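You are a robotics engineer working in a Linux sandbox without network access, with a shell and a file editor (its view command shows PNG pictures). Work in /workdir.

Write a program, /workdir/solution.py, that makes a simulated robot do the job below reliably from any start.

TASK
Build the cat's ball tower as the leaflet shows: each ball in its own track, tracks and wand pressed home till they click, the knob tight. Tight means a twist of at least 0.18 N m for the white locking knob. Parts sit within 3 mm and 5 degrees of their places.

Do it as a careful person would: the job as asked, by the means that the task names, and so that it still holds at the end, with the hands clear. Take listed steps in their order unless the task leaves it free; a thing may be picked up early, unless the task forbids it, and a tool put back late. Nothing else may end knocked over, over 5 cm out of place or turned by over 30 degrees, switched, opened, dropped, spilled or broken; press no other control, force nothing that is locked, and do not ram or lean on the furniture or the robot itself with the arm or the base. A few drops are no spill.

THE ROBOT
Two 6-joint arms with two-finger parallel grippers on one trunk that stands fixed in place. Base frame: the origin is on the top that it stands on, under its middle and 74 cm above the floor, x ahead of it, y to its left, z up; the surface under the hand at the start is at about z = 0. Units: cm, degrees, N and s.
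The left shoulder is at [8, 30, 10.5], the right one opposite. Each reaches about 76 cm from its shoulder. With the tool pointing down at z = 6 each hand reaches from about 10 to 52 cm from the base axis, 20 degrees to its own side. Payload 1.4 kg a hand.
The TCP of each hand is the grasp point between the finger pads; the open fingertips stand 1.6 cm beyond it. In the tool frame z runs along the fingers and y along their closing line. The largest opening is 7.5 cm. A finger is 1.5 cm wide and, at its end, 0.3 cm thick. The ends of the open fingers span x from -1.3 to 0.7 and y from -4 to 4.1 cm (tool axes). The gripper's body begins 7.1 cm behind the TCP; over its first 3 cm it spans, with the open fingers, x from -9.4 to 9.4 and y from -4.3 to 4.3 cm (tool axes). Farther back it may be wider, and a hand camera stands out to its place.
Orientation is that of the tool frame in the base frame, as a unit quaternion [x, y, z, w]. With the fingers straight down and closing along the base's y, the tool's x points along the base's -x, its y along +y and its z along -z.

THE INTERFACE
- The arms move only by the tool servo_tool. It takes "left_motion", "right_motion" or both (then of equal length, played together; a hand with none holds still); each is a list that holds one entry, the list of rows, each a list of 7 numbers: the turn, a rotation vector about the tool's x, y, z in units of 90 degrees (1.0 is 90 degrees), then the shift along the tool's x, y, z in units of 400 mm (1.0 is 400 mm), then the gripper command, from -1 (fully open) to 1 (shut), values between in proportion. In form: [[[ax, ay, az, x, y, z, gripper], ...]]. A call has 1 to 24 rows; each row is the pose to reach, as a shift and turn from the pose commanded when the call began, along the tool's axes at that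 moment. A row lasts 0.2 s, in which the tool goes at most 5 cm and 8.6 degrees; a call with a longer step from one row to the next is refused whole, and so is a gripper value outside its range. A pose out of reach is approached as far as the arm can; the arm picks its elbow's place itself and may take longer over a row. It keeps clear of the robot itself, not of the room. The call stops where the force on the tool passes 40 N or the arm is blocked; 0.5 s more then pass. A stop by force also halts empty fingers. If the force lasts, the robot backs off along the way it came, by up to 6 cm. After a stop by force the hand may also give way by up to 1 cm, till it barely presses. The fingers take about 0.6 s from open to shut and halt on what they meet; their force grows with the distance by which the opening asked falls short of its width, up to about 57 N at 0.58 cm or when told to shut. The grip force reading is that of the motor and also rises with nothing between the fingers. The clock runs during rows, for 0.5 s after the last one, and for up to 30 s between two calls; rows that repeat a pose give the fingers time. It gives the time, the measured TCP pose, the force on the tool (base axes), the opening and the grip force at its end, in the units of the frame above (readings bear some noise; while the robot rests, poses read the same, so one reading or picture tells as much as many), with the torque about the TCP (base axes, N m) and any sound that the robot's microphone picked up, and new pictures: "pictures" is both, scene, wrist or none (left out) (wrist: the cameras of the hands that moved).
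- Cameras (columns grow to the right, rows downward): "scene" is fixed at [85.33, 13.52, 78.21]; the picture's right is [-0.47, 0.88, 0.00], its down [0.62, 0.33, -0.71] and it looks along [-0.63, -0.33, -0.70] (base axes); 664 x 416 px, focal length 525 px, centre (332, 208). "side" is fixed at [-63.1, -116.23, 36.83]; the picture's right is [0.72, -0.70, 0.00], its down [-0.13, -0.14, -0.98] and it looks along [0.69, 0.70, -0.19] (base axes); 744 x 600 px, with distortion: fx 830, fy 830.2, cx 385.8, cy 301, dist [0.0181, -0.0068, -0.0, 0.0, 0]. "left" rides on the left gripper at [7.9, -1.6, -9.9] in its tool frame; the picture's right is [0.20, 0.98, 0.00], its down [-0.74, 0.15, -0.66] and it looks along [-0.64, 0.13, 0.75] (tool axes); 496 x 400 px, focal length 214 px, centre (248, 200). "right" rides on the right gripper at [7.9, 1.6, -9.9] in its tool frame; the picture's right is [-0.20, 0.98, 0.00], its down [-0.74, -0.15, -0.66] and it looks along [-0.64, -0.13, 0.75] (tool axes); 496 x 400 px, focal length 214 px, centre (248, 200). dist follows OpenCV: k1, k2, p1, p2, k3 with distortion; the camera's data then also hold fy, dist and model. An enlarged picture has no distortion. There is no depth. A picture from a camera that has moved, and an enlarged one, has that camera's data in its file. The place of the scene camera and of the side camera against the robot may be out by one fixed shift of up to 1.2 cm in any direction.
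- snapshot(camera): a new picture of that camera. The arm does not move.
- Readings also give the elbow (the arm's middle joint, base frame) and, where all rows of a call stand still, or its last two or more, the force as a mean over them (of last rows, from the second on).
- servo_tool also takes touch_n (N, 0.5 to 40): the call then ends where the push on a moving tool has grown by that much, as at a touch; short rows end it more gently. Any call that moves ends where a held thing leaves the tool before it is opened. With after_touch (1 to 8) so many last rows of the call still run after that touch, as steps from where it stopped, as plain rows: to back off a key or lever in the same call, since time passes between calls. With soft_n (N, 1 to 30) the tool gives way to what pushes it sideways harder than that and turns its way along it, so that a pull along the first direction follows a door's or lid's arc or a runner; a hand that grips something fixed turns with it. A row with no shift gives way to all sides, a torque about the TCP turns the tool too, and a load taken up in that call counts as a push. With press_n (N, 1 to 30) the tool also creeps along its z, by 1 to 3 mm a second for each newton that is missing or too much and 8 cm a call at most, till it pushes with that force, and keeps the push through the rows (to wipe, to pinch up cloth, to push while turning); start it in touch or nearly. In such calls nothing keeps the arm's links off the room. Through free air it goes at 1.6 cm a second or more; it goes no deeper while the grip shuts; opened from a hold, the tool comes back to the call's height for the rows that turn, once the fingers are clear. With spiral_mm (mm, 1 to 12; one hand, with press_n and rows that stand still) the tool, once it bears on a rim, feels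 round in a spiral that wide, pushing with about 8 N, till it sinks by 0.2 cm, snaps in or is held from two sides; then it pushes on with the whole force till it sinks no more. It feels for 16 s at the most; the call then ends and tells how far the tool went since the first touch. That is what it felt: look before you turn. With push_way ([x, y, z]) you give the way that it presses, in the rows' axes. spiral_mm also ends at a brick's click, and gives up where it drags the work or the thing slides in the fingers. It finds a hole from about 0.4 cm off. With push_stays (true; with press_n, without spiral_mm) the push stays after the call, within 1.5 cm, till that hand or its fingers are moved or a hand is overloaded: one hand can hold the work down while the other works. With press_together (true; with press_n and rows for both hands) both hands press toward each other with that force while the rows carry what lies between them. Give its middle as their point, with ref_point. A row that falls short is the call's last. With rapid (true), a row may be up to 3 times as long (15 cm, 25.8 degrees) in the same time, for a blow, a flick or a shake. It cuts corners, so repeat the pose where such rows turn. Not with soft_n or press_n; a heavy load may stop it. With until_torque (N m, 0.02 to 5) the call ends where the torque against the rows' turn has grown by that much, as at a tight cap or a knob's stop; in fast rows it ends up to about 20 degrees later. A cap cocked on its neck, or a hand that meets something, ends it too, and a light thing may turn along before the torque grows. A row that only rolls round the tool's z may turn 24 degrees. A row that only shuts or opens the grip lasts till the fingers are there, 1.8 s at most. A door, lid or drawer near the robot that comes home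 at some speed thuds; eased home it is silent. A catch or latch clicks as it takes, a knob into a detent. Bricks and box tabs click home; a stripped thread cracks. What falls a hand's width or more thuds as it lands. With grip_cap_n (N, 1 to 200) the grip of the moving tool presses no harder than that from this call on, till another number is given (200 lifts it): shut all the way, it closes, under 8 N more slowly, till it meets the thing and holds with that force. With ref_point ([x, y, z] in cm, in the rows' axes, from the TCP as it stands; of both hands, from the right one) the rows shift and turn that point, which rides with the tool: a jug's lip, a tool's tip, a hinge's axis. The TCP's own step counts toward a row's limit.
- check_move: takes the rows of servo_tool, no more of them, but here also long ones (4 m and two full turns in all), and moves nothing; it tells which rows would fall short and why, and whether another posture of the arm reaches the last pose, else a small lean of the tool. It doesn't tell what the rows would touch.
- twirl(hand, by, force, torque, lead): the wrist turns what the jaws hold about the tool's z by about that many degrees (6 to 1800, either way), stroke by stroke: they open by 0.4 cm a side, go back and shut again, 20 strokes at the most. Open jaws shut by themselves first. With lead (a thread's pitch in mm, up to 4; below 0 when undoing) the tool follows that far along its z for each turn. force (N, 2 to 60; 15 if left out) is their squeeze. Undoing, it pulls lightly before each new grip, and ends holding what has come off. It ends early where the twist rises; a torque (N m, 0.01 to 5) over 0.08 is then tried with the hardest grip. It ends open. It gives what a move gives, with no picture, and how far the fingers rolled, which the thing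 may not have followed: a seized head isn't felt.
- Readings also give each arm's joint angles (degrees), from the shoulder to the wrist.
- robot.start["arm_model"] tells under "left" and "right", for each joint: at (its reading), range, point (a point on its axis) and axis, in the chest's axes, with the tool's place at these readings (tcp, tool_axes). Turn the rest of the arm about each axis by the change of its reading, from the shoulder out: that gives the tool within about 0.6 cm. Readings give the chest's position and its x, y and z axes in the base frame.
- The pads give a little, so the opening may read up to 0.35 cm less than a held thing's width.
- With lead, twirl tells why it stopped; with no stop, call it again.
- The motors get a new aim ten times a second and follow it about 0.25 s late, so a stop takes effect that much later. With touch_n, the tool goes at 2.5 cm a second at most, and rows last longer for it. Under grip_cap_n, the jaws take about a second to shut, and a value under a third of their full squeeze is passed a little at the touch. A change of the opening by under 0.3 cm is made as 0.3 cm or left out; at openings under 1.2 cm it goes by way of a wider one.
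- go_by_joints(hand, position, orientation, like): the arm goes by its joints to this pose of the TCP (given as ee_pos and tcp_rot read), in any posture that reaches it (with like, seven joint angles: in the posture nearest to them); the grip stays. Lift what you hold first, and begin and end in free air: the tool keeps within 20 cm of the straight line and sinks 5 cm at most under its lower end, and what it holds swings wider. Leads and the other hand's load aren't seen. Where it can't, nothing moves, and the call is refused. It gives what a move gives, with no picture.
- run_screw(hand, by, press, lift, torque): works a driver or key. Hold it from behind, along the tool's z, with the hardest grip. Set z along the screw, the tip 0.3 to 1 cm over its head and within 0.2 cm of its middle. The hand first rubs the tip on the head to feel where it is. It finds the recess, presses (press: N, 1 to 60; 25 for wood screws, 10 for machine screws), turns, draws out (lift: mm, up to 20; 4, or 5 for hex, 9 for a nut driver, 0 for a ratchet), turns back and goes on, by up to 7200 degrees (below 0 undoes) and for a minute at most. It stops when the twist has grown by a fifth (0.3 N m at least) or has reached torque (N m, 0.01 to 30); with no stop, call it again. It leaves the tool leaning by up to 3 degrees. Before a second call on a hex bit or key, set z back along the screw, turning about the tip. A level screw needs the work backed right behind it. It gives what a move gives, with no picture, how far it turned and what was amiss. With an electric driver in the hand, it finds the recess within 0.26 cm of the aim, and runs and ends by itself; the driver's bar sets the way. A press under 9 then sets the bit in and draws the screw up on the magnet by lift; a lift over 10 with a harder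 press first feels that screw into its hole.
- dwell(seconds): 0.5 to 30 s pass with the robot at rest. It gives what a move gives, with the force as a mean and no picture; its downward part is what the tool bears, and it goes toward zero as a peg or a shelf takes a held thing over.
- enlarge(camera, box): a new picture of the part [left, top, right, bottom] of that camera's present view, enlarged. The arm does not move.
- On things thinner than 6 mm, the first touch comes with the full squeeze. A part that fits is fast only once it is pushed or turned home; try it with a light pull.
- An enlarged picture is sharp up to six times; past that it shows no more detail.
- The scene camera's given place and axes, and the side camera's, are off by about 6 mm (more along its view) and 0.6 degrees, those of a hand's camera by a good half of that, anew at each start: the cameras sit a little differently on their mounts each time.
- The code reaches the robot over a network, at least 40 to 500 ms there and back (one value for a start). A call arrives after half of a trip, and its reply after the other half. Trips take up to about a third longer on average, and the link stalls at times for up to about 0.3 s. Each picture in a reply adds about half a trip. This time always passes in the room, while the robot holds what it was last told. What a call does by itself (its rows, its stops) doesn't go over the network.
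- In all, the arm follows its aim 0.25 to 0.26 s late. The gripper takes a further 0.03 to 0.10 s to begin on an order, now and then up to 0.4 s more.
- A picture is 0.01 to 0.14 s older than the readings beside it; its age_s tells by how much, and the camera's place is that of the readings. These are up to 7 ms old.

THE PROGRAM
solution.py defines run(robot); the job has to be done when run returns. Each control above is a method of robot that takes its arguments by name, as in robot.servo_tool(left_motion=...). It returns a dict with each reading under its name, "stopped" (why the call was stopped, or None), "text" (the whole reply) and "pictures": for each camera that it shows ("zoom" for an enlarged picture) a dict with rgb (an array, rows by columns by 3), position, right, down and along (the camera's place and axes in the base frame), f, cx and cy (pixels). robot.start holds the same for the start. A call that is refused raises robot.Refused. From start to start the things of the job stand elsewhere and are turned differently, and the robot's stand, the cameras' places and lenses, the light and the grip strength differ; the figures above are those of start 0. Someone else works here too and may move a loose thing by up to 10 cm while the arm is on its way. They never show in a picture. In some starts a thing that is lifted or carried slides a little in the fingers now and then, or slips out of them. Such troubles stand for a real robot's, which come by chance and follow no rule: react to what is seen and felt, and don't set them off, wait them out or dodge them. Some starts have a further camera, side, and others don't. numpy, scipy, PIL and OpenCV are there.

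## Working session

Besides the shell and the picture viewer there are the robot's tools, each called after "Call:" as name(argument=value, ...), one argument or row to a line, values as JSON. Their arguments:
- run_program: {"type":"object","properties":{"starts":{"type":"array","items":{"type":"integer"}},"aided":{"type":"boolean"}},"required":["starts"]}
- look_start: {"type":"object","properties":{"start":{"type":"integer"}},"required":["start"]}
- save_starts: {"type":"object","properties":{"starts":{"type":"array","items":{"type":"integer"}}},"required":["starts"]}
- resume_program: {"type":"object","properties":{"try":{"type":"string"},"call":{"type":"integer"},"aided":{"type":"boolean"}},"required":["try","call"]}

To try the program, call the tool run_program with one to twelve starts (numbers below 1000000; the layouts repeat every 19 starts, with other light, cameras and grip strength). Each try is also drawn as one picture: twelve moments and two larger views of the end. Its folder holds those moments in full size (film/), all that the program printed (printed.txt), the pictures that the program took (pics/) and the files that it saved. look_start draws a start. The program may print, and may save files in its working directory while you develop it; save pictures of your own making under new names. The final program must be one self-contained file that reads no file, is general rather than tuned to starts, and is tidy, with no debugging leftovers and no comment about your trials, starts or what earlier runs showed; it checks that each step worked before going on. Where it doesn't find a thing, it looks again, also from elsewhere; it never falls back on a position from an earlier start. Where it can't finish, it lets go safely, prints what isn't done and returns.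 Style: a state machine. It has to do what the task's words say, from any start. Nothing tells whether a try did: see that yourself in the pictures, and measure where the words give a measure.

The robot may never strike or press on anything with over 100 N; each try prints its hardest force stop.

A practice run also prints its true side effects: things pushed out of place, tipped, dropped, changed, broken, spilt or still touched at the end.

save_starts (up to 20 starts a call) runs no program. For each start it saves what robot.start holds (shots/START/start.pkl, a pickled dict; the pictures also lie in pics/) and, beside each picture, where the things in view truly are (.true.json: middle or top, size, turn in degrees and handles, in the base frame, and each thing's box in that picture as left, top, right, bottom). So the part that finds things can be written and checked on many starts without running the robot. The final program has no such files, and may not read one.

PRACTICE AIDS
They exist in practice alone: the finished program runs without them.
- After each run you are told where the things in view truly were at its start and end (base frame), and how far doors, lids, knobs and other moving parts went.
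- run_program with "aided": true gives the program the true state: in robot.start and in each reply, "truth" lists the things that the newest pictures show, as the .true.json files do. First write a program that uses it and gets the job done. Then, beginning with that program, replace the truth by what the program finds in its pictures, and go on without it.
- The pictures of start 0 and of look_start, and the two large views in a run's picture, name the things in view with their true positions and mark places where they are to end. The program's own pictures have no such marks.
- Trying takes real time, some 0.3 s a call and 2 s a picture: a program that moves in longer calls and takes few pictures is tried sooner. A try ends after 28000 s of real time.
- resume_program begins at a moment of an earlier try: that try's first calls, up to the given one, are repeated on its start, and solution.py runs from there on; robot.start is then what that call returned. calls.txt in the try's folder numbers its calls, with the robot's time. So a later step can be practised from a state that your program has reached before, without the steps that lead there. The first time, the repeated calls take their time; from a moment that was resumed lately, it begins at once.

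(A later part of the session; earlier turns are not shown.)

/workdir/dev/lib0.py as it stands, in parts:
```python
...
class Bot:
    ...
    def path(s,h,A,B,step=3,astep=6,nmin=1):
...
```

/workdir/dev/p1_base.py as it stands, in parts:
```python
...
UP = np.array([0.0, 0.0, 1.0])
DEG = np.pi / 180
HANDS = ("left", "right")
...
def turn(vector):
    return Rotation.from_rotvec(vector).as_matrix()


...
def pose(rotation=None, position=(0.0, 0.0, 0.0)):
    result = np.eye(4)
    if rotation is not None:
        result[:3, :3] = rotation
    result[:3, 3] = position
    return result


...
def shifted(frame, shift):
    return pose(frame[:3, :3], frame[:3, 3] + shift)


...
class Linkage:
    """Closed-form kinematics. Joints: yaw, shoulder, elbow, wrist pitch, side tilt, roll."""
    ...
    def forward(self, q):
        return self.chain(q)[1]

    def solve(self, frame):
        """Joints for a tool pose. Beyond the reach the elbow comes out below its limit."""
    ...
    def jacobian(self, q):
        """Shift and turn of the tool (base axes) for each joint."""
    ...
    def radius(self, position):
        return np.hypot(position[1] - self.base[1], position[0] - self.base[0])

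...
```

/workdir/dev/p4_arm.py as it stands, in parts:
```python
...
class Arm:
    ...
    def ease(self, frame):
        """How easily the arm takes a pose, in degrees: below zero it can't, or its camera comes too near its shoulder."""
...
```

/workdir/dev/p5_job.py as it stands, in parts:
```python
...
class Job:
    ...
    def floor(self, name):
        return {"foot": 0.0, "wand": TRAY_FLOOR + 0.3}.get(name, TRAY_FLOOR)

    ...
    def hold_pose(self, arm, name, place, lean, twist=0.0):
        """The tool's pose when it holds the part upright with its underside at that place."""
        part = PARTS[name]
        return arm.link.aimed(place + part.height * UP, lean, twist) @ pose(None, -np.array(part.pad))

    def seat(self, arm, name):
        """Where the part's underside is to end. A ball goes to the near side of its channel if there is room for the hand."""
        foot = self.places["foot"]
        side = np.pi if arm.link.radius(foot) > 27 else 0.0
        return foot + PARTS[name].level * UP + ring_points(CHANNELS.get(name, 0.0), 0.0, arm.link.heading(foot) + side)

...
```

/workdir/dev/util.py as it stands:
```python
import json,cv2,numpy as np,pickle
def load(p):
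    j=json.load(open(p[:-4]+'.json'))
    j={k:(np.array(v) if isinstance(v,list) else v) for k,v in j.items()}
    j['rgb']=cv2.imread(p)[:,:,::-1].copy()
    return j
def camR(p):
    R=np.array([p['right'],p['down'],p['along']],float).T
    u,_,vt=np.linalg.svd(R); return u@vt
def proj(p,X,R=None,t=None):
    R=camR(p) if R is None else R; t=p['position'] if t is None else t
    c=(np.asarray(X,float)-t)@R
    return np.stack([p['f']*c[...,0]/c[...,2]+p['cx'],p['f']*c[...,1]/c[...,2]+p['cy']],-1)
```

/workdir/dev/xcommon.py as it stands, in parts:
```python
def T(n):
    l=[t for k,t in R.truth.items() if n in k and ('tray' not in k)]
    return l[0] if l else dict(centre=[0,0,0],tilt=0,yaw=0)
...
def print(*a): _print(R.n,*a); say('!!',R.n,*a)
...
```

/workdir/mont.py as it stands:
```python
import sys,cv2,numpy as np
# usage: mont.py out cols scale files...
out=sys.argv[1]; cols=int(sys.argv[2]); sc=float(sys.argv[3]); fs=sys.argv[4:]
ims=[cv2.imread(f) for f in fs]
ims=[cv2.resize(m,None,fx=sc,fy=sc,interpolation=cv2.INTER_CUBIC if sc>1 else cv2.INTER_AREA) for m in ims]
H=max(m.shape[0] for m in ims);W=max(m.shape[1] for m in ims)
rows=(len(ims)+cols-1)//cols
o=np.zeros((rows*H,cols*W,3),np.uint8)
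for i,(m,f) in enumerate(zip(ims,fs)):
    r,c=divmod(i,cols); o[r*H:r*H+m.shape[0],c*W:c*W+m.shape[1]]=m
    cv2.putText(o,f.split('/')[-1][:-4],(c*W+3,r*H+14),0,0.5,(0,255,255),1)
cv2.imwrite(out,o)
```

```bash
cd /workdir/dev; cat vis.py | head -30; cat > stiff.py <<'E'
import sys,pickle
exec(open('p1_base.py').read())
np.set_printoptions(precision=2,suppress=True,linewidth=200)
def load(run,hand,start):
    st=pickle.load(open(f'../shots/{start}/start.pkl','rb'))
    L=Linkage(st['arm_model'][hand],np.array(st['chest position']))
    log=pickle.load(open(f'../runs/{run}/log.pkl','rb'))
    out=[];cmd=None;seg=0
    for e in log:
        if e['name']!='servo_tool' or f'{hand}_motion' not in e['args']: continue
        r=e['rep']; P=pose(Rotation.from_quat(r[hand+'_tcp_rot']).as_matrix(),r[hand+'_ee_pos']); q=L.solve(P)
        row=np.array(e['args'][hand+'_motion'][0][-1])
        if cmd is None or r['stopped'] or 'press_n' in e['args']:
            cmd=P.copy(); seg+=1
        else: cmd=cmd@pose(turn(row[:3]*90*DEG),row[3:6]*40)
        Jm=L.jacobian(q); tau=Jm[:3].T@np.array(r[hand+'_ft_force'])/100+Jm[3:].T@np.array(r[hand+'_moment'])
        out.append(dict(n=e['n'],seg=seg,q=q,lag=L.solve(cmd)-q,tau=tau,tag=e['tag'],raw=np.array(r[hand+'_joint angles']),press='press_n' in e['args']))
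    return L,out
if __name__=='__main__':
    L,o=load(sys.argv[1],sys.argv[2],sys.argv[3])
    pq=o[0]['q']
    for d in o[int(sys.argv[4]):int(sys.argv[5])]:
        print(d['n'],d['seg'],'dq',(d['q']-pq)/DEG,'lag',d['lag']/DEG,'tau',d['tau']); pq=d['q']
E
python stiff.py 017_start9 left 9 0 62
```

```text
import pickle,json,time,sys
exec(open('/workdir/dev/p1_base.py').read()+open('/workdir/dev/p3_vision.py').read())
from util import load
np.set_printoptions(precision=2,suppress=True,linewidth=200)
def mount(h):
    s=-1 if h=='left' else 1
    return pose(Rotation.from_matrix(np.array([[-.2*s,.98,0],[-.74,-.15*s,-.66],[-.64,-.13*s,.75]]).T).as_matrix(),(7.9,1.6*s,-9.9))
def draw(F,s=1,im=None):
    p=F.picture
    if im is None: im=cv2.resize(np.clip(p.rgb*(1-.35*p.hidden[...,None])+p.hidden[...,None]*[40,0,0],0,255).astype(np.uint8),None,fx=s,fy=s,interpolation=cv2.INTER_CUBIC)
    for q in p.project(carry(F.frame,F.points)):
        x,y=((q+.5)*s).astype(int)
        if 0<=x<im.shape[1] and 0<=y<im.shape[0]: im[y,x]=(255,255,0)
    return im
def sheet(ims,cols,out='/workdir/pics/m.png'):
    H=max(i.shape[0] for i in ims);W=max(i.shape[1] for i in ims); S=np.zeros((-(-len(ims)//cols)*H,cols*W,3),np.uint8)
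    for k,i in enumerate(ims): S[k//cols*H:k//cols*H+i.shape[0],k%cols*W:k%cols*W+i.shape[1]]=i
    cv2.imwrite(out,S[:,:,::-1])
417 1 dq [0. 0. 0. 0. 0. 0.] lag [0. 0. 0. 0. 0. 0.] tau [-0.59 -1.14 -2.36 -1.53 -0.34 -0.18]
418 1 dq [  5.46 -11.14   2.11  14.03  -0.44   0.8 ] lag [-0.02 -0.24  0.84 -1.18  0.02 -0.47] tau [-0.38 -0.82 -1.66 -0.91 -0.32 -0.17]
420 1 dq [-1.77 -0.39  3.49 -1.25  1.62 -0.32] lag [-1.19 -0.32  0.65 -3.25  1.82 -1.34] tau [ 0.48 -0.54 -1.54 -0.81  0.32  0.11]
421 1 dq [-0.86 -0.06  0.05 -0.67  1.04  0.01] lag [-0.95 -0.46  0.62 -3.41  1.58 -1.41] tau [ 0.59 -0.12 -0.3  -0.04  0.43  0.14]
422 1 dq [ 0.48  0.08 -0.53  0.02 -0.38  0.14] lag [-0.62 -0.79 -0.51 -3.63  0.69 -1.71] tau [-0.04  0.77  1.59  0.9  -0.    0.07]
424 1 dq [-0.24 -0.74  1.78 -1.03 -0.02 -0.01] lag [-1.2  -0.39  0.89 -3.53  0.65 -1.87] tau [ 0.52 -0.73 -1.5  -0.57  0.45  0.14]
426 1 dq [-0.29 -0.2   0.7  -0.37  0.27 -0.18] lag [-1.47 -0.44  0.87 -3.56  1.88 -1.89] tau [ 0.69 -0.52 -1.46 -0.75  0.56  0.22]
428 1 dq [ 0.31  1.74 -0.32  0.07 -0.29  0.  ] lag [-0.37  0.6  -1.61 -1.52  0.26 -1.92] tau [-0.47  0.72  1.77  0.92 -0.26 -0.01]
429 1 dq [ 0.22 -0.91 -0.88  0.2  -0.21 -0.17] lag [-0.36 -0.41 -1.22 -1.18  0.2  -1.82] tau [-0.42  0.99  1.68  0.53 -0.27 -0.03]
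430 1 dq [-0.12  1.28 -0.09  0.69  0.05 -0.06] lag [-0.02  0.4   0.52 -1.33 -0.2  -0.6 ] tau [-0.45 -0.26 -0.38 -0.25 -0.3  -0.1 ]
432 1 dq [-0.1  -2.64  0.56 -0.19 -0.02  0.16] lag [-1.03 -0.41  1.08 -3.01  1.66 -0.73] tau [ 0.29 -0.77 -1.66 -0.76  0.17  0.05]
433 1 dq [-0.15  1.5   0.5   0.    0.43 -0.11] lag [-0.98  0.34  0.73 -3.22  1.69 -0.56] tau [ 0.22 -0.62 -1.24 -0.45  0.12  0.02]
434 1 dq [-0.22 -1.78 -0.08  0.02  0.34  0.05] lag [-1.06 -0.3  -0.69 -3.65  1.76 -0.64] tau [0.26 0.53 1.01 0.59 0.16 0.03]
436 1 dq [ 0.07  1.87 -0.05 -0.77 -0.01  0.17] lag [-1.04  0.64 -1.08 -3.21  1.61 -0.73] tau [ 0.12  0.34  1.03  0.78  0.05 -0.06]
437 1 dq [ 0.03 -1.11 -0.02 -0.01 -0.07  0.01] lag [-1.39 -0.41 -0.95 -1.77  1.85 -2.02] tau [0.3  0.67 1.25 0.5  0.18 0.08]
438 1 dq [-0.08  0.98 -0.01  0.05  0.02 -0.07] lag [-1.35  0.61 -1.18 -1.43  1.76 -2.18] tau [0.32 0.57 1.56 0.86 0.26 0.15]
440 1 dq [-0.08 -2.72  2.55 -1.12 -0.27 -0.26] lag [-1.45 -0.34  1.34 -3.57  0.97 -2.09] tau [ 0.54 -0.68 -1.47 -0.52  0.48  0.17]
442 1 dq [-0.26  1.21 -0.42 -0.43  0.5  -0.26] lag [-1.17  0.34 -0.94 -3.03  1.62 -1.74] tau [0.16 0.64 1.69 1.04 0.12 0.11]
443 1 dq [ 0.48 -1.76 -0.47  0.09 -0.45  0.23] lag [-1.   -0.2  -0.79 -1.5   0.8  -0.88] tau [-0.09  0.92  1.62  0.53 -0.04 -0.06]
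444 1 dq [-0.47  2.14 -0.08  0.11  0.11 -0.08] lag [-1.28  0.22 -0.99 -1.12  0.49 -0.59] tau [ 0.31  0.65  1.64  0.8   0.23 -0.05]
446 1 dq [-0.06 -3.23  1.15 -0.07  0.08  0.15] lag [-1.45 -0.47  1.06 -3.38  1.83 -0.62] tau [ 0.61 -0.41 -1.35 -0.78  0.46  0.09]
447 1 dq [-0.22  1.42  0.31 -0.84  0.06  0.07] lag [-1.07  0.41  0.77 -3.33  1.72 -0.58] tau [ 0.16 -0.49 -0.94 -0.26  0.07 -0.07]
448 1 dq [ 0.4  -1.67  0.09 -0.04  0.05  0.  ] lag [-0.74 -0.13  0.88 -3.43  1.83 -0.67] tau [-0.38 -0.62 -1.59 -0.83 -0.35 -0.15]
450 1 dq [ 0.33  4.35 -2.05  0.95 -0.07  0.07] lag [-0.09  0.25 -1.17 -1.19  0.16 -0.62] tau [-0.21  0.76  1.76  0.81 -0.2  -0.18]
451 1 dq [ 0.39 -2.02 -0.07  0.92 -0.24  0.07] lag [-0.13 -0.34 -1.03 -1.44  0.12 -0.74] tau [-0.61  0.52  1.22  0.49 -0.5  -0.23]
452 1 dq [ 0.25  1.87 -0.06 -0.06 -0.33 -0.  ] lag [-0.17  0.25 -1.21 -2.68  0.18 -0.66] tau [-0.37  0.96  1.92  0.95 -0.28 -0.17]
454 1 dq [-0.37 -3.59  1.23 -0.74  0.26 -0.06] lag [-1.46 -0.11  0.74 -3.32  1.9  -1.69] tau [ 0.72 -0.62 -1.54 -0.78  0.53  0.12]
455 1 dq [-0.55  1.84  0.21 -0.61  0.22 -0.03] lag [-1.16  0.7   0.37 -3.06  1.93 -1.65] tau [ 0.28 -0.65 -1.15 -0.32  0.21  0.12]
456 1 dq [-0.12 -1.19 -0.05  0.12  0.23  0.02] lag [-1.22 -0.39  0.63 -3.29  2.08 -1.8 ] tau [-0.05 -0.42 -1.39 -0.76 -0.04  0.07]
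457 1 dq [ 0.21 -0.92  2.1  -1.64  0.14 -0.2 ] lag [-0.57  0.06  0.87 -3.14  1.9  -1.72] tau [-0.48 -0.64 -1.64 -0.81 -0.33  0.  ]
459 1 dq [ 0.47  3.57 -2.77  2.23 -0.46  0.11] lag [-0.36  0.51 -1.42 -1.39  0.52 -0.76] tau [-0.34  0.67  1.81  0.96 -0.27 -0.12]
460 1 dq [-0.03 -1.42 -0.94  0.25 -0.18  0.06] lag [-0.41 -0.55 -0.75 -1.43  0.73 -0.83] tau [0.05 0.8  1.19 0.3  0.05 0.03]
461 1 dq [ 0.21  1.21  0.18  0.06  0.16 -0.05] lag [-0.31  0.31  0.95 -1.34  0.36 -0.75] tau [-0.66 -0.45 -1.1  -0.72 -0.5  -0.21]
463 1 dq [-0.18 -2.24  0.94 -0.04 -0.25  0.15] lag [-1.11 -0.3   0.87 -2.84  0.63 -0.82] tau [ 0.03 -0.79 -2.01 -1.06  0.   -0.1 ]
464 1 dq [ 0.08  1.59 -0.18  0.13 -0.11  0.08] lag [-1.07  0.45 -0.95 -3.01  0.64 -0.82] tau [ 0.03  0.51  1.63  1.12  0.02 -0.09]
465 1 dq [-0.11 -1.44 -0.06 -0.03  0.27 -0.16] lag [-1.19 -0.33 -0.77 -3.33  1.78 -1.74] tau [0.47 0.83 1.49 0.69 0.37 0.18]
467 1 dq [-0.33  2.61 -0.54  0.01  0.2  -0.03] lag [-0.95  0.31 -1.23 -1.75  1.46 -1.67] tau [0.33 0.76 1.72 0.83 0.24 0.17]
468 1 dq [-0.06 -1.78 -0.16 -0.1  -0.05  0.05] lag [-1.05 -0.38 -1.03 -1.61  1.67 -1.79] tau [0.72 1.   1.84 0.68 0.56 0.25]
469 1 dq [-0.32  1.57 -0.23  0.08  0.32 -0.24] lag [-0.58  0.44 -1.02 -1.32  1.18 -1.54] tau [0.29 0.69 1.71 0.84 0.25 0.17]
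471 1 dq [ 1.1   0.77 -0.52  0.94 -0.89  0.32] lag [ 0.11  0.39 -1.32 -1.24 -0.27 -0.57] tau [-0.37  1.07  2.4   1.12 -0.27 -0.13]
472 1 dq [ 0.31  0.02 -0.31  0.02 -0.75  0.17] lag [-0.2   0.36 -1.29 -1.18  0.17 -0.62] tau [-0.54  0.62  1.54  0.77 -0.43 -0.23]
473 1 dq [-0.48 -1.9   1.89 -0.73  0.46 -0.19] lag [-0.77 -0.12  1.02 -3.25  1.32 -0.43] tau [ 0.31 -0.87 -2.03 -0.9   0.18 -0.01]
475 1 dq [-0.36 -0.36  0.14 -0.5   0.77 -0.09] lag [-1.02 -0.34  0.93 -3.4   1.55 -1.41] tau [ 0.51 -0.53 -1.6  -0.88  0.37  0.15]
476 1 dq [-0.47 -0.22 -0.07 -0.06  0.27  0.07] lag [-0.85 -0.41 -0.78 -3.48  1.55 -1.56] tau [0.44 0.86 1.24 0.48 0.34 0.16]
477 1 dq [ 0.2   0.03 -0.07 -0.08  0.11 -0.1 ] lag [-0.22 -0.46 -0.86 -3.48  1.44 -1.68] tau [-0.11  0.71  1.41  0.75 -0.09  0.09]
479 1 dq [ 0.41 -0.38  0.05 -0.63 -0.4  -0.02] lag [-0.41 -0.43  1.14 -3.49  0.62 -1.77] tau [-0.46 -0.54 -1.37 -0.68 -0.27 -0.02]
480 1 dq [-0.45 -0.09  0.42 -0.08  0.56 -0.13] lag [-0.77 -0.34  1.08 -3.39  1.37 -1.65] tau [ 0.67 -0.69 -1.76 -0.88  0.52  0.23]
482 1 dq [ 0.51  2.21 -0.91  0.33 -0.7   0.02] lag [-0.25  0.17 -1.   -1.09  0.18 -0.64] tau [-0.51  0.6   1.4   0.66 -0.4  -0.19]
483 1 dq [-0.19 -1.87  0.04  0.89 -0.11  0.16] lag [-1.08 -0.37 -1.2  -1.12  0.46 -0.72] tau [ 0.38  0.82  1.38  0.39  0.28 -0.01]
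484 1 dq [-0.09  1.64 -0.32  0.23  0.   -0.05] lag [-0.86  0.46 -1.4  -1.2   0.32 -0.61] tau [-0.02  0.78  1.83  0.85 -0.03 -0.08]
486 1 dq [ 0.11 -3.48  1.59 -1.32 -0.08  0.12] lag [-1.47 -0.49  0.96 -3.36  2.07 -0.77] tau [ 0.78 -0.61 -1.59 -0.79  0.57  0.1 ]
487 1 dq [-0.47  0.96  0.62 -0.6   0.54  0.03] lag [-1.26  0.6   0.62 -3.39  1.85 -0.71] tau [ 0.67 -0.84 -1.21 -0.2   0.45  0.07]
488 1 dq [ 0.06 -0.95 -0.39  0.07  0.03 -0.16] lag [-1.52 -0.53 -0.5  -3.68  2.05 -1.62] tau [0.31 0.68 1.68 1.   0.2  0.08]
489 1 dq [-0.5  -0.67  2.9  -2.01  0.55 -0.03] lag [-0.96 -0.17  0.79 -3.36  1.38 -1.58] tau [ 0.03 -0.74 -1.55 -0.61  0.03  0.11]
491 2 dq [-0.18 -3.15  4.57 -4.43  0.28 -0.21] lag [0. 0. 0. 0. 0. 0.] tau [ 0.24 -2.11 -3.5  -0.93  0.2   0.15]
492 3 dq [ 0.6  -3.29  5.18 -7.35 -0.5   0.23] lag [0. 0. 0. 0. 0. 0.] tau [-0.89 -3.03 -4.65 -1.27 -0.6  -0.22]
493 4 dq [ 0.31 -4.18  6.21 -9.31 -0.22 -0.03] lag [0. 0. 0. 0. 0. 0.] tau [-0.72 -4.1  -6.39 -2.15 -0.48 -0.25]
494 5 dq [  0.67  -5.62   8.46 -10.57  -0.61  -0.05] lag [0. 0. 0. 0. 0. 0.] tau [-1.04 -4.86 -8.38 -3.46 -0.68 -0.33]
495 6 dq [-0.3   2.85 -3.03  2.28  0.33  0.01] lag [0. 0. 0. 0. 0. 0.] tau [ 0.08 -2.63 -3.19 -1.11  0.05 -0.06]
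496 6 dq [  0.04  18.79 -23.11  30.02  -0.04   0.24] lag [ 0.48 -1.96 -2.52  0.86 -1.13 -0.24] tau [ 0.26 -4.17 -4.35 -0.55  0.22  0.06]
497 6 dq [ 0.15  4.51 -4.6   5.16  0.02  0.06] lag [ 0.35 -2.18 -3.92  2.8  -1.27  0.3 ] tau [-0.21 -3.91 -4.17 -0.58 -0.16 -0.14]
498 6 dq [ 0.11  0.5  -2.65  4.96 -0.19 -0.  ] lag [ 0.5  -6.76 -4.57 -0.04 -1.96 -0.63] tau [-0.17 -0.03 -0.64 -0.88 -0.01  0.02]
```

```bash
cd /workdir/dev; ls ../runs; cat > bands.py <<'E'
from stiff import *
import glob,os
for run in sorted(os.listdir('../runs')):
  if not os.path.exists(f'../runs/{run}/log.pkl'): continue
  st=int(run.split('start')[1])%19
  for hand in HANDS:
    try: L,o=load(run,hand,st)
    except Exception as e: print(run,hand,e); continue
    B=[[] for _ in range(6)]
    for a,b,c in zip(o,o[1:],o[2:]):
        if a['seg']!=c['seg']: continue
        d1,d2=(b['q']-a['q'])/DEG,(c['q']-b['q'])/DEG
        if np.abs(d2).max()>8: continue
        for j in range(6):
            if d1[j]*d2[j]<0 and min(abs(d1[j]),abs(d2[j]))>0.25: B[j].append((c['lag'][j]-b['lag'][j])/DEG*np.sign(d2[j])/2)
    if sum(map(len,B))>8: print(run,hand,' | '.join('%.2f±%.2f(%d)'%(np.median(b),1.48*np.median(np.abs(b-np.median(b))),len(b)) if b else '-' for b in B))
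E
python bands.py
```

```text
002_start18
003_start18
004_start18
004_start37
005_start7
006_start18
006_start4
006_start9
007_start7
008_start7
008_start9
009_start7
009_start9
010_start9
011_start9
012_start9
013_start9
014_start9
015_start9
016_start9
017_start9
006_start9 left 'name'
006_start9 right 'name'
007_start7 right 0.23±0.04(23) | 0.61±0.25(8) | 0.75±0.13(16) | 0.62±0.15(13) | 0.52±0.33(12) | 0.35±0.37(8)
008_start7 right 0.27±0.02(4) | 0.26±0.24(4) | 0.67±0.54(3) | 0.56±0.24(6) | 0.53±0.14(2) | 0.53±0.00(1)
008_start9 left 0.27±0.05(16) | 0.35±0.68(8) | 0.71±0.80(12) | 0.31±0.60(15) | 0.47±0.22(4) | 0.19±0.62(3)
009_start7 right 0.36±0.10(8) | 0.32±0.61(2) | 0.77±0.23(9) | 0.41±0.59(10) | 0.36±0.21(5) | 0.02±0.11(3)
009_start9 left 0.28±0.05(12) | 0.32±0.73(6) | 0.62±0.58(7) | 0.53±0.65(9) | 0.34±0.00(1) | -
009_start9 right 0.20±0.08(3) | 0.49±0.00(2) | 0.40±0.21(8) | 0.42±0.23(8) | 0.53±0.01(2) | 0.53±0.00(1)
010_start9 left - | - | 0.20±0.70(6) | 0.67±0.46(4) | 0.48±0.12(2) | -
011_start9 left 0.26±0.02(3) | 0.66±0.15(5) | 0.98±0.07(2) | 0.76±0.04(2) | 1.01±0.00(1) | 0.76±0.18(2)
012_start9 left 0.23±0.12(5) | 0.59±0.29(16) | -0.04±0.16(11) | -0.04±0.15(13) | - | 0.59±0.10(3)
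013_start9 left 0.33±0.04(8) | 0.49±0.10(22) | 0.91±0.00(1) | 0.40±0.57(2) | 0.48±0.00(1) | 0.71±0.00(1)
015_start9 left 0.24±0.06(14) | 0.54±0.14(46) | 1.02±0.20(19) | 0.93±0.08(13) | - | 0.43±0.06(5)
016_start9 left 0.30±0.02(4) | 0.60±0.13(16) | 1.07±0.27(10) | 0.82±0.13(9) | - | 0.69±0.00(1)
016_start9 right - | - | 0.84±0.14(13) | - | 0.67±0.12(9) | -
017_start9 left 0.35±0.14(28) | 0.42±0.14(61) | 1.15±0.13(22) | 0.95±0.48(4) | 0.58±0.30(16) | 0.42±0.02(3)
017_start9 right 0.20±0.04(5) | - | 0.82±0.23(12) | 0.87±0.00(1) | 0.56±0.06(5) | 0.42±0.04(2)
```

```bash
cd /workdir/runs/017_start9; python ../../mont.py ../../pics/m.png 3 1 fit022.jpg fit023.jpg fit038.jpg fit039.jpg fit040.jpg fit042.jpg
```

```text
(no output)
```

View /workdir/pics/m.png

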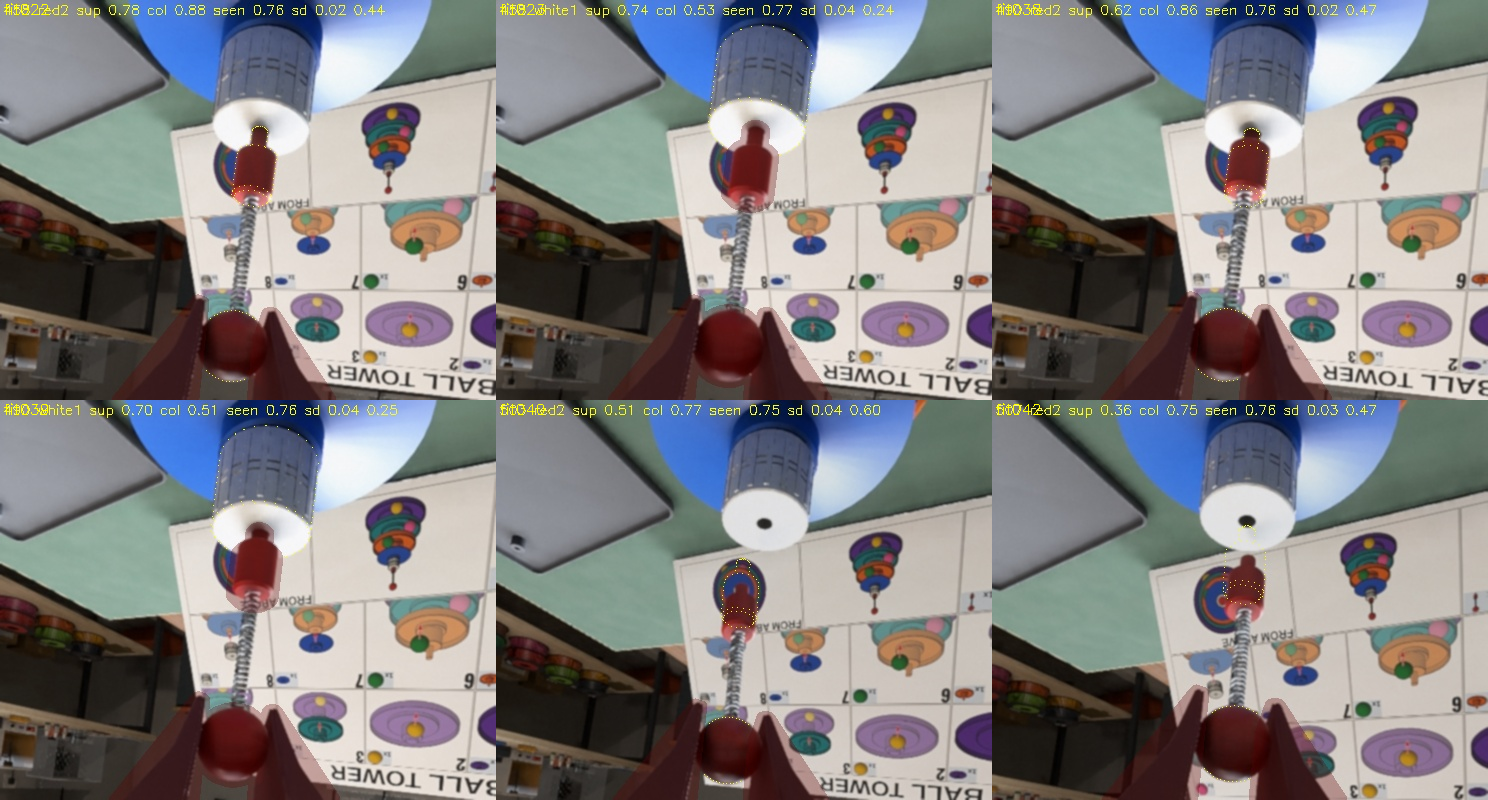

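```bash
cd /workdir/dev; cat util.py; cat > feas2.py <<'E'
import pickle,json,glob
exec(''.join(open(f).read() for f in ('p1_base.py','p3_vision.py','p4_arm.py','p5_job.py')))
np.set_printoptions(precision=1,suppress=True,linewidth=200)
class Rb:
    def __init__(s,n): s.start=pickle.load(open(f'../shots/{n}/start.pkl','rb'))
def truth(n):
    T={}
    for f in glob.glob(f'../shots/{n}/pics/*.true.json'):
        d=json.load(open(f))
        for t in (d if isinstance(d,list) else d.get('things',d.get('truth'))): T[t['name']]=t
    return T
NAMES={'foot':'purple track foot','yellow ball':'yellow track ball','pink ball':'pink track ball','green ball':'green track ball','cover':'blue track cover','teal track':'teal track','orange track':'orange track','knob':'white locking knob','wand':'red teaser wand'}
def job(n):
    J=Job(Rb(n)); T=truth(n)
    for k,v in NAMES.items():
        if v in T: J.places[k]=np.r_[T[v]['centre'][:2],J.floor(k)]
    return J
K=np.array([80,80,80,10,10,10.])
if __name__=='__main__':
  for n in range(19):
    J=job(n)
    for arm in J.arms.values():
        r=arm.link.radius(J.places['foot'])
        if r>56: continue
        out=[]
        for lean in range(20,75,5):
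            P=J.hold_pose(arm,'wand',J.seat(arm,'wand'),lean*DEG); q=arm.solve(P)
            if min(arm.ease(P),arm.ease(shifted(P,2*UP)))<0: out.append('  .   ');continue
            Fm=0
            for F in range(2,42,2):
                c=q+arm.link.jacobian(q)[2]*-F/100/K
                if arm.ease(arm.link.forward(c))<-1.5: break
                Fm=F
            g='wand' in J.places and arm.ease(J.hold_pose(arm,'wand',J.places['wand'],lean*DEG))>0
            out.append('%d:%2d%s'%(lean,Fm,'g' if g else ' '))
        print('%2d %-5s r %.0f rw %.0f'%(n,arm.hand,r,arm.link.radius(J.places['wand']) if 'wand' in J.places else -1),' '.join(out))
  print(arm.link.low/DEG,arm.link.high/DEG,arm.link.drop,arm.link.tool,arm.link.upper,arm.link.fore,arm.link.shoulder_up,arm.link.shoulder_out)
E
python feas2.py
```

```text
import json,cv2,numpy as np,pickle
def load(p):
    j=json.load(open(p[:-4]+'.json'))
    j={k:(np.array(v) if isinstance(v,list) else v) for k,v in j.items()}
    j['rgb']=cv2.imread(p)[:,:,::-1].copy()
    return j
def camR(p):
    R=np.array([p['right'],p['down'],p['along']],float).T
    u,_,vt=np.linalg.svd(R); return u@vt
def proj(p,X,R=None,t=None):
    R=camR(p) if R is None else R; t=p['position'] if t is None else t
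    c=(np.asarray(X,float)-t)@R
    return np.stack([p['f']*c[...,0]/c[...,2]+p['cx'],p['f']*c[...,1]/c[...,2]+p['cy']],-1)
 0 right r 20 rw 42   .      .    30:14g 35:20g 40:22g 45:26g 50:22g 55:18g 60:14g 65:12g 70: 8g
 1 left  r 25 rw 62   .    25:18  30:24  35:28  40:32g 45:34g 50:30g 55:26g 60:22g 65:18g 70:14g
 1 right r 47 rw 31   .      .      .      .    40:34g 45:40g 50:40g 55:40g 60:40g 65:40g 70:40g
 2 left  r 32 rw 72   .    25:22  30:30  35:36  40:38  45:40  50:40  55:36  60:32  65:26  70:24g
 2 right r 44 rw 34   .      .      .    35:28g 40:38g 45:40g 50:40g 55:40g 60:40g 65:40g 70:40g
 3 left  r 55 rw 95   .      .      .      .      .      .      .    55:40  60:40  65:40  70:40 
 3 right r 19 rw 44   .      .    30:14g 35:18g 40:22g 45:24g 50:22g 55:18g 60:14g 65:12g 70: 8g
 4 left  r 43 rw 80   .      .      .    35:30  40:40  45:40  50:40  55:40  60:40  65:40  70:40 
 4 right r 35 rw 34   .      .    30:30g 35:36g 40:40g 45:40g 50:40g 55:40g 60:36g 65:32g 70:28g
 5 left  r 39 rw 80   .      .    30:26  35:36  40:40  45:40  50:40  55:40  60:40  65:40  70:36 
 5 right r 31 rw 35   .    25:22g 30:30g 35:34g 40:38g 45:40g 50:40g 55:36g 60:30g 65:26g 70:22g
 6 right r 18 rw 48   .      .      .    35:16g 40:18g 45:22g 50:20g 55:16g 60:12g 65:10g 70: 6g
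 7 right r 22 rw 48   .      .    30:20g 35:24g 40:28g 45:30g 50:26g 55:20g 60:18g 65:14g 70:10g
 8 left  r 29 rw 62   .    25:22  30:28  35:34  40:36  45:40g 50:36g 55:32g 60:26g 65:22g 70:20g
 8 right r 47 rw 32   .      .      .      .    40:34g 45:40g 50:40g 55:40g 60:40g 65:40g 70:40g
 9 left  r 22 rw 61   .      .    30:20  35:24  40:26g 45:30g 50:26g 55:20g 60:18g 65:14g 70:10g
 9 right r 51 rw 33   .      .      .      .      .    45:36g 50:40g 55:40g 60:40g 65:40g 70:40g
10 left  r 28 rw 61   .    25:20  30:28  35:32  40:36g 45:38g 50:34g 55:30g 60:24g 65:20g 70:18g
10 right r 53 rw 31   .      .      .      .      .      .    50:40g 55:40g 60:40g 65:40g 70:40g
11 left  r 26 rw 62   .    25:18  30:24  35:30  40:32  45:36g 50:32g 55:26g 60:22g 65:18g 70:14g
11 right r 49 rw 32   .      .      .      .      .    45:40g 50:40g 55:40g 60:40g 65:40g 70:40g
12 right r 19 rw 45   .      .    30:12g 35:18g 40:22g 45:24g 50:20g 55:18g 60:14g 65:10g 70: 8g
13 left  r 24 rw 63   .      .    30:22  35:26  40:30  45:32g 50:28g 55:24g 60:20g 65:16g 70:12g
13 right r 50 rw 32   .      .      .      .      .    45:40g 50:40g 55:40g 60:40g 65:40g 70:40g
14 right r 24 rw 45   .      .    30:22g 35:26g 40:30g 45:32g 50:28g 55:24g 60:20g 65:16g 70:12g
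15 left  r 26 rw 61   .    25:18  30:26  35:30  40:32g 45:36g 50:32g 55:26g 60:22g 65:18g 70:14g
15 right r 53 rw 33   .      .      .      .      .      .    50:40g 55:40g 60:40g 65:40g 70:40g
16 left  r 55 rw 99   .      .      .      .      .      .      .    55:40  60:40  65:40  70:40 
16 right r 20 rw 45   .      .    30:14g 35:20g 40:22g 45:26g 50:22g 55:18g 60:14g 65:12g 70: 8g
17 right r 23 rw 48   .      .    30:22g 35:26g 40:28g 45:32g 50:26g 55:22g 60:18g 65:14g 70:12g
18 right r 25 rw 45   .    25:16g 30:24g 35:28g 40:32g 45:34g 50:30g 55:24g 60:20g 65:16g 70:14g
[-140.   -88.    13.7  -88.   -88.  -118. ] [140. 118. 175.  88.  88. 118.] 7.399577938336598 [ 4.4 -0.  16.6] 26.408078309487045 25.222969690343756 10.5 1.9984243793548964
```

```bash
cd /workdir/dev; cat > kf.py <<'E'
from stiff import *
D=[load(r,h,s) for r,h,s in (('017_start9','left',9),('007_start7','right',7),('015_start9','left',9),('016_start9','left',9),('009_start7','right',7),('009_start9','left',9),('013_start9','left',9))]
B0=np.array([.3,.6,.85,.75,.55,.5])
def sim(mode,qc=.03,qb=.02,kc=.04,kb=.01,R=.13):
    res=[]
    for L,o in D:
        b=B0.copy() if mode!='old' else np.array([0.33, 0.72, 0.83, 0.63, 0.53, 0.45]); c=np.zeros(6); P=np.tile(np.diag([.6,.2])**2,(6,1,1)); pw=np.zeros(6); E=[]; age=0
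        for a,e in zip(o,o[1:]):
            if a['seg']!=e['seg']: c[:]=0; P[:,0,0]=.8**2; P[:,0,1]=P[:,1,0]=0; pw[:]=0; age=0; continue
            age+=1
            d=(e['q']-a['q'])/DEG; w=np.sign(d)*(np.abs(d)>.15); lag=e['lag']/DEG; st=np.abs(d).max()
            miss=(lag-c-w*b)*(w!=0)
            if st<4 and st>.3 and age>2 and e['tag'] not in('press_track','tighten_knob','screw_knob','regrip_knob'): E.append(L.jacobian(e['q'])[:3]@miss*DEG)
            if mode=='old': c+=miss
            elif mode=='simple':
                db=(w*pw<0)*(st<8)*.2*np.clip(w*miss,-.6,.6); b=b+db; c+=miss-w*db
            else:
                for j in range(6):
                    P[j]+=np.diag([qc+kc*st,qb+kb*min(st,15)])**2
                    if w[j]:
                        h=np.array([1,w[j]]); g=P[j]@h/(h@P[j]@h+R**2); c[j]+=g[0]*miss[j]; b[j]+=g[1]*np.clip(miss[j],-.6,.6); P[j]-=np.outer(g,h@P[j])
            pw=np.where(w!=0,w,pw)
        E=np.array(E); res.append((np.median(np.hypot(*E[:,:2].T)),np.median(np.abs(E[:,2])),len(E)))
    print(mode,qc,qb,kc,kb,R,' '.join('%.2f/%.2f(%d)'%r for r in res))
sim('old');sim('simple');sim('kf');sim('kf',.01,.01,.02,.005);sim('kf',.06,.03,.04,.01);sim('kf',.03,.005,.04,.005)
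E
python kf.py
```

```text
old 0.03 0.02 0.04 0.01 0.13 0.19/0.30(64) 0.17/0.16(57) 0.11/0.13(75) 0.11/0.13(24) 0.12/0.10(37) 0.10/0.09(40) 0.09/0.10(36)
simple 0.03 0.02 0.04 0.01 0.13 0.12/0.11(64) 0.17/0.16(57) 0.09/0.06(75) 0.12/0.14(24) 0.12/0.12(37) 0.09/0.12(40) 0.07/0.05(36)
kf 0.03 0.02 0.04 0.01 0.13 0.10/0.09(64) 0.28/0.15(57) 0.09/0.06(75) 0.11/0.14(24) 0.12/0.11(37) 0.14/0.13(40) 0.07/0.06(36)
kf 0.01 0.01 0.02 0.005 0.13 0.10/0.09(64) 0.26/0.17(57) 0.09/0.06(75) 0.12/0.13(24) 0.13/0.12(37) 0.16/0.14(40) 0.07/0.06(36)
kf 0.06 0.03 0.04 0.01 0.13 0.11/0.10(64) 0.27/0.11(57) 0.08/0.05(75) 0.11/0.14(24) 0.12/0.11(37) 0.13/0.12(40) 0.07/0.06(36)
kf 0.03 0.005 0.04 0.005 0.13 0.11/0.09(64) 0.22/0.14(57) 0.09/0.06(75) 0.12/0.14(24) 0.12/0.10(37) 0.14/0.12(40) 0.07/0.06(36)
```

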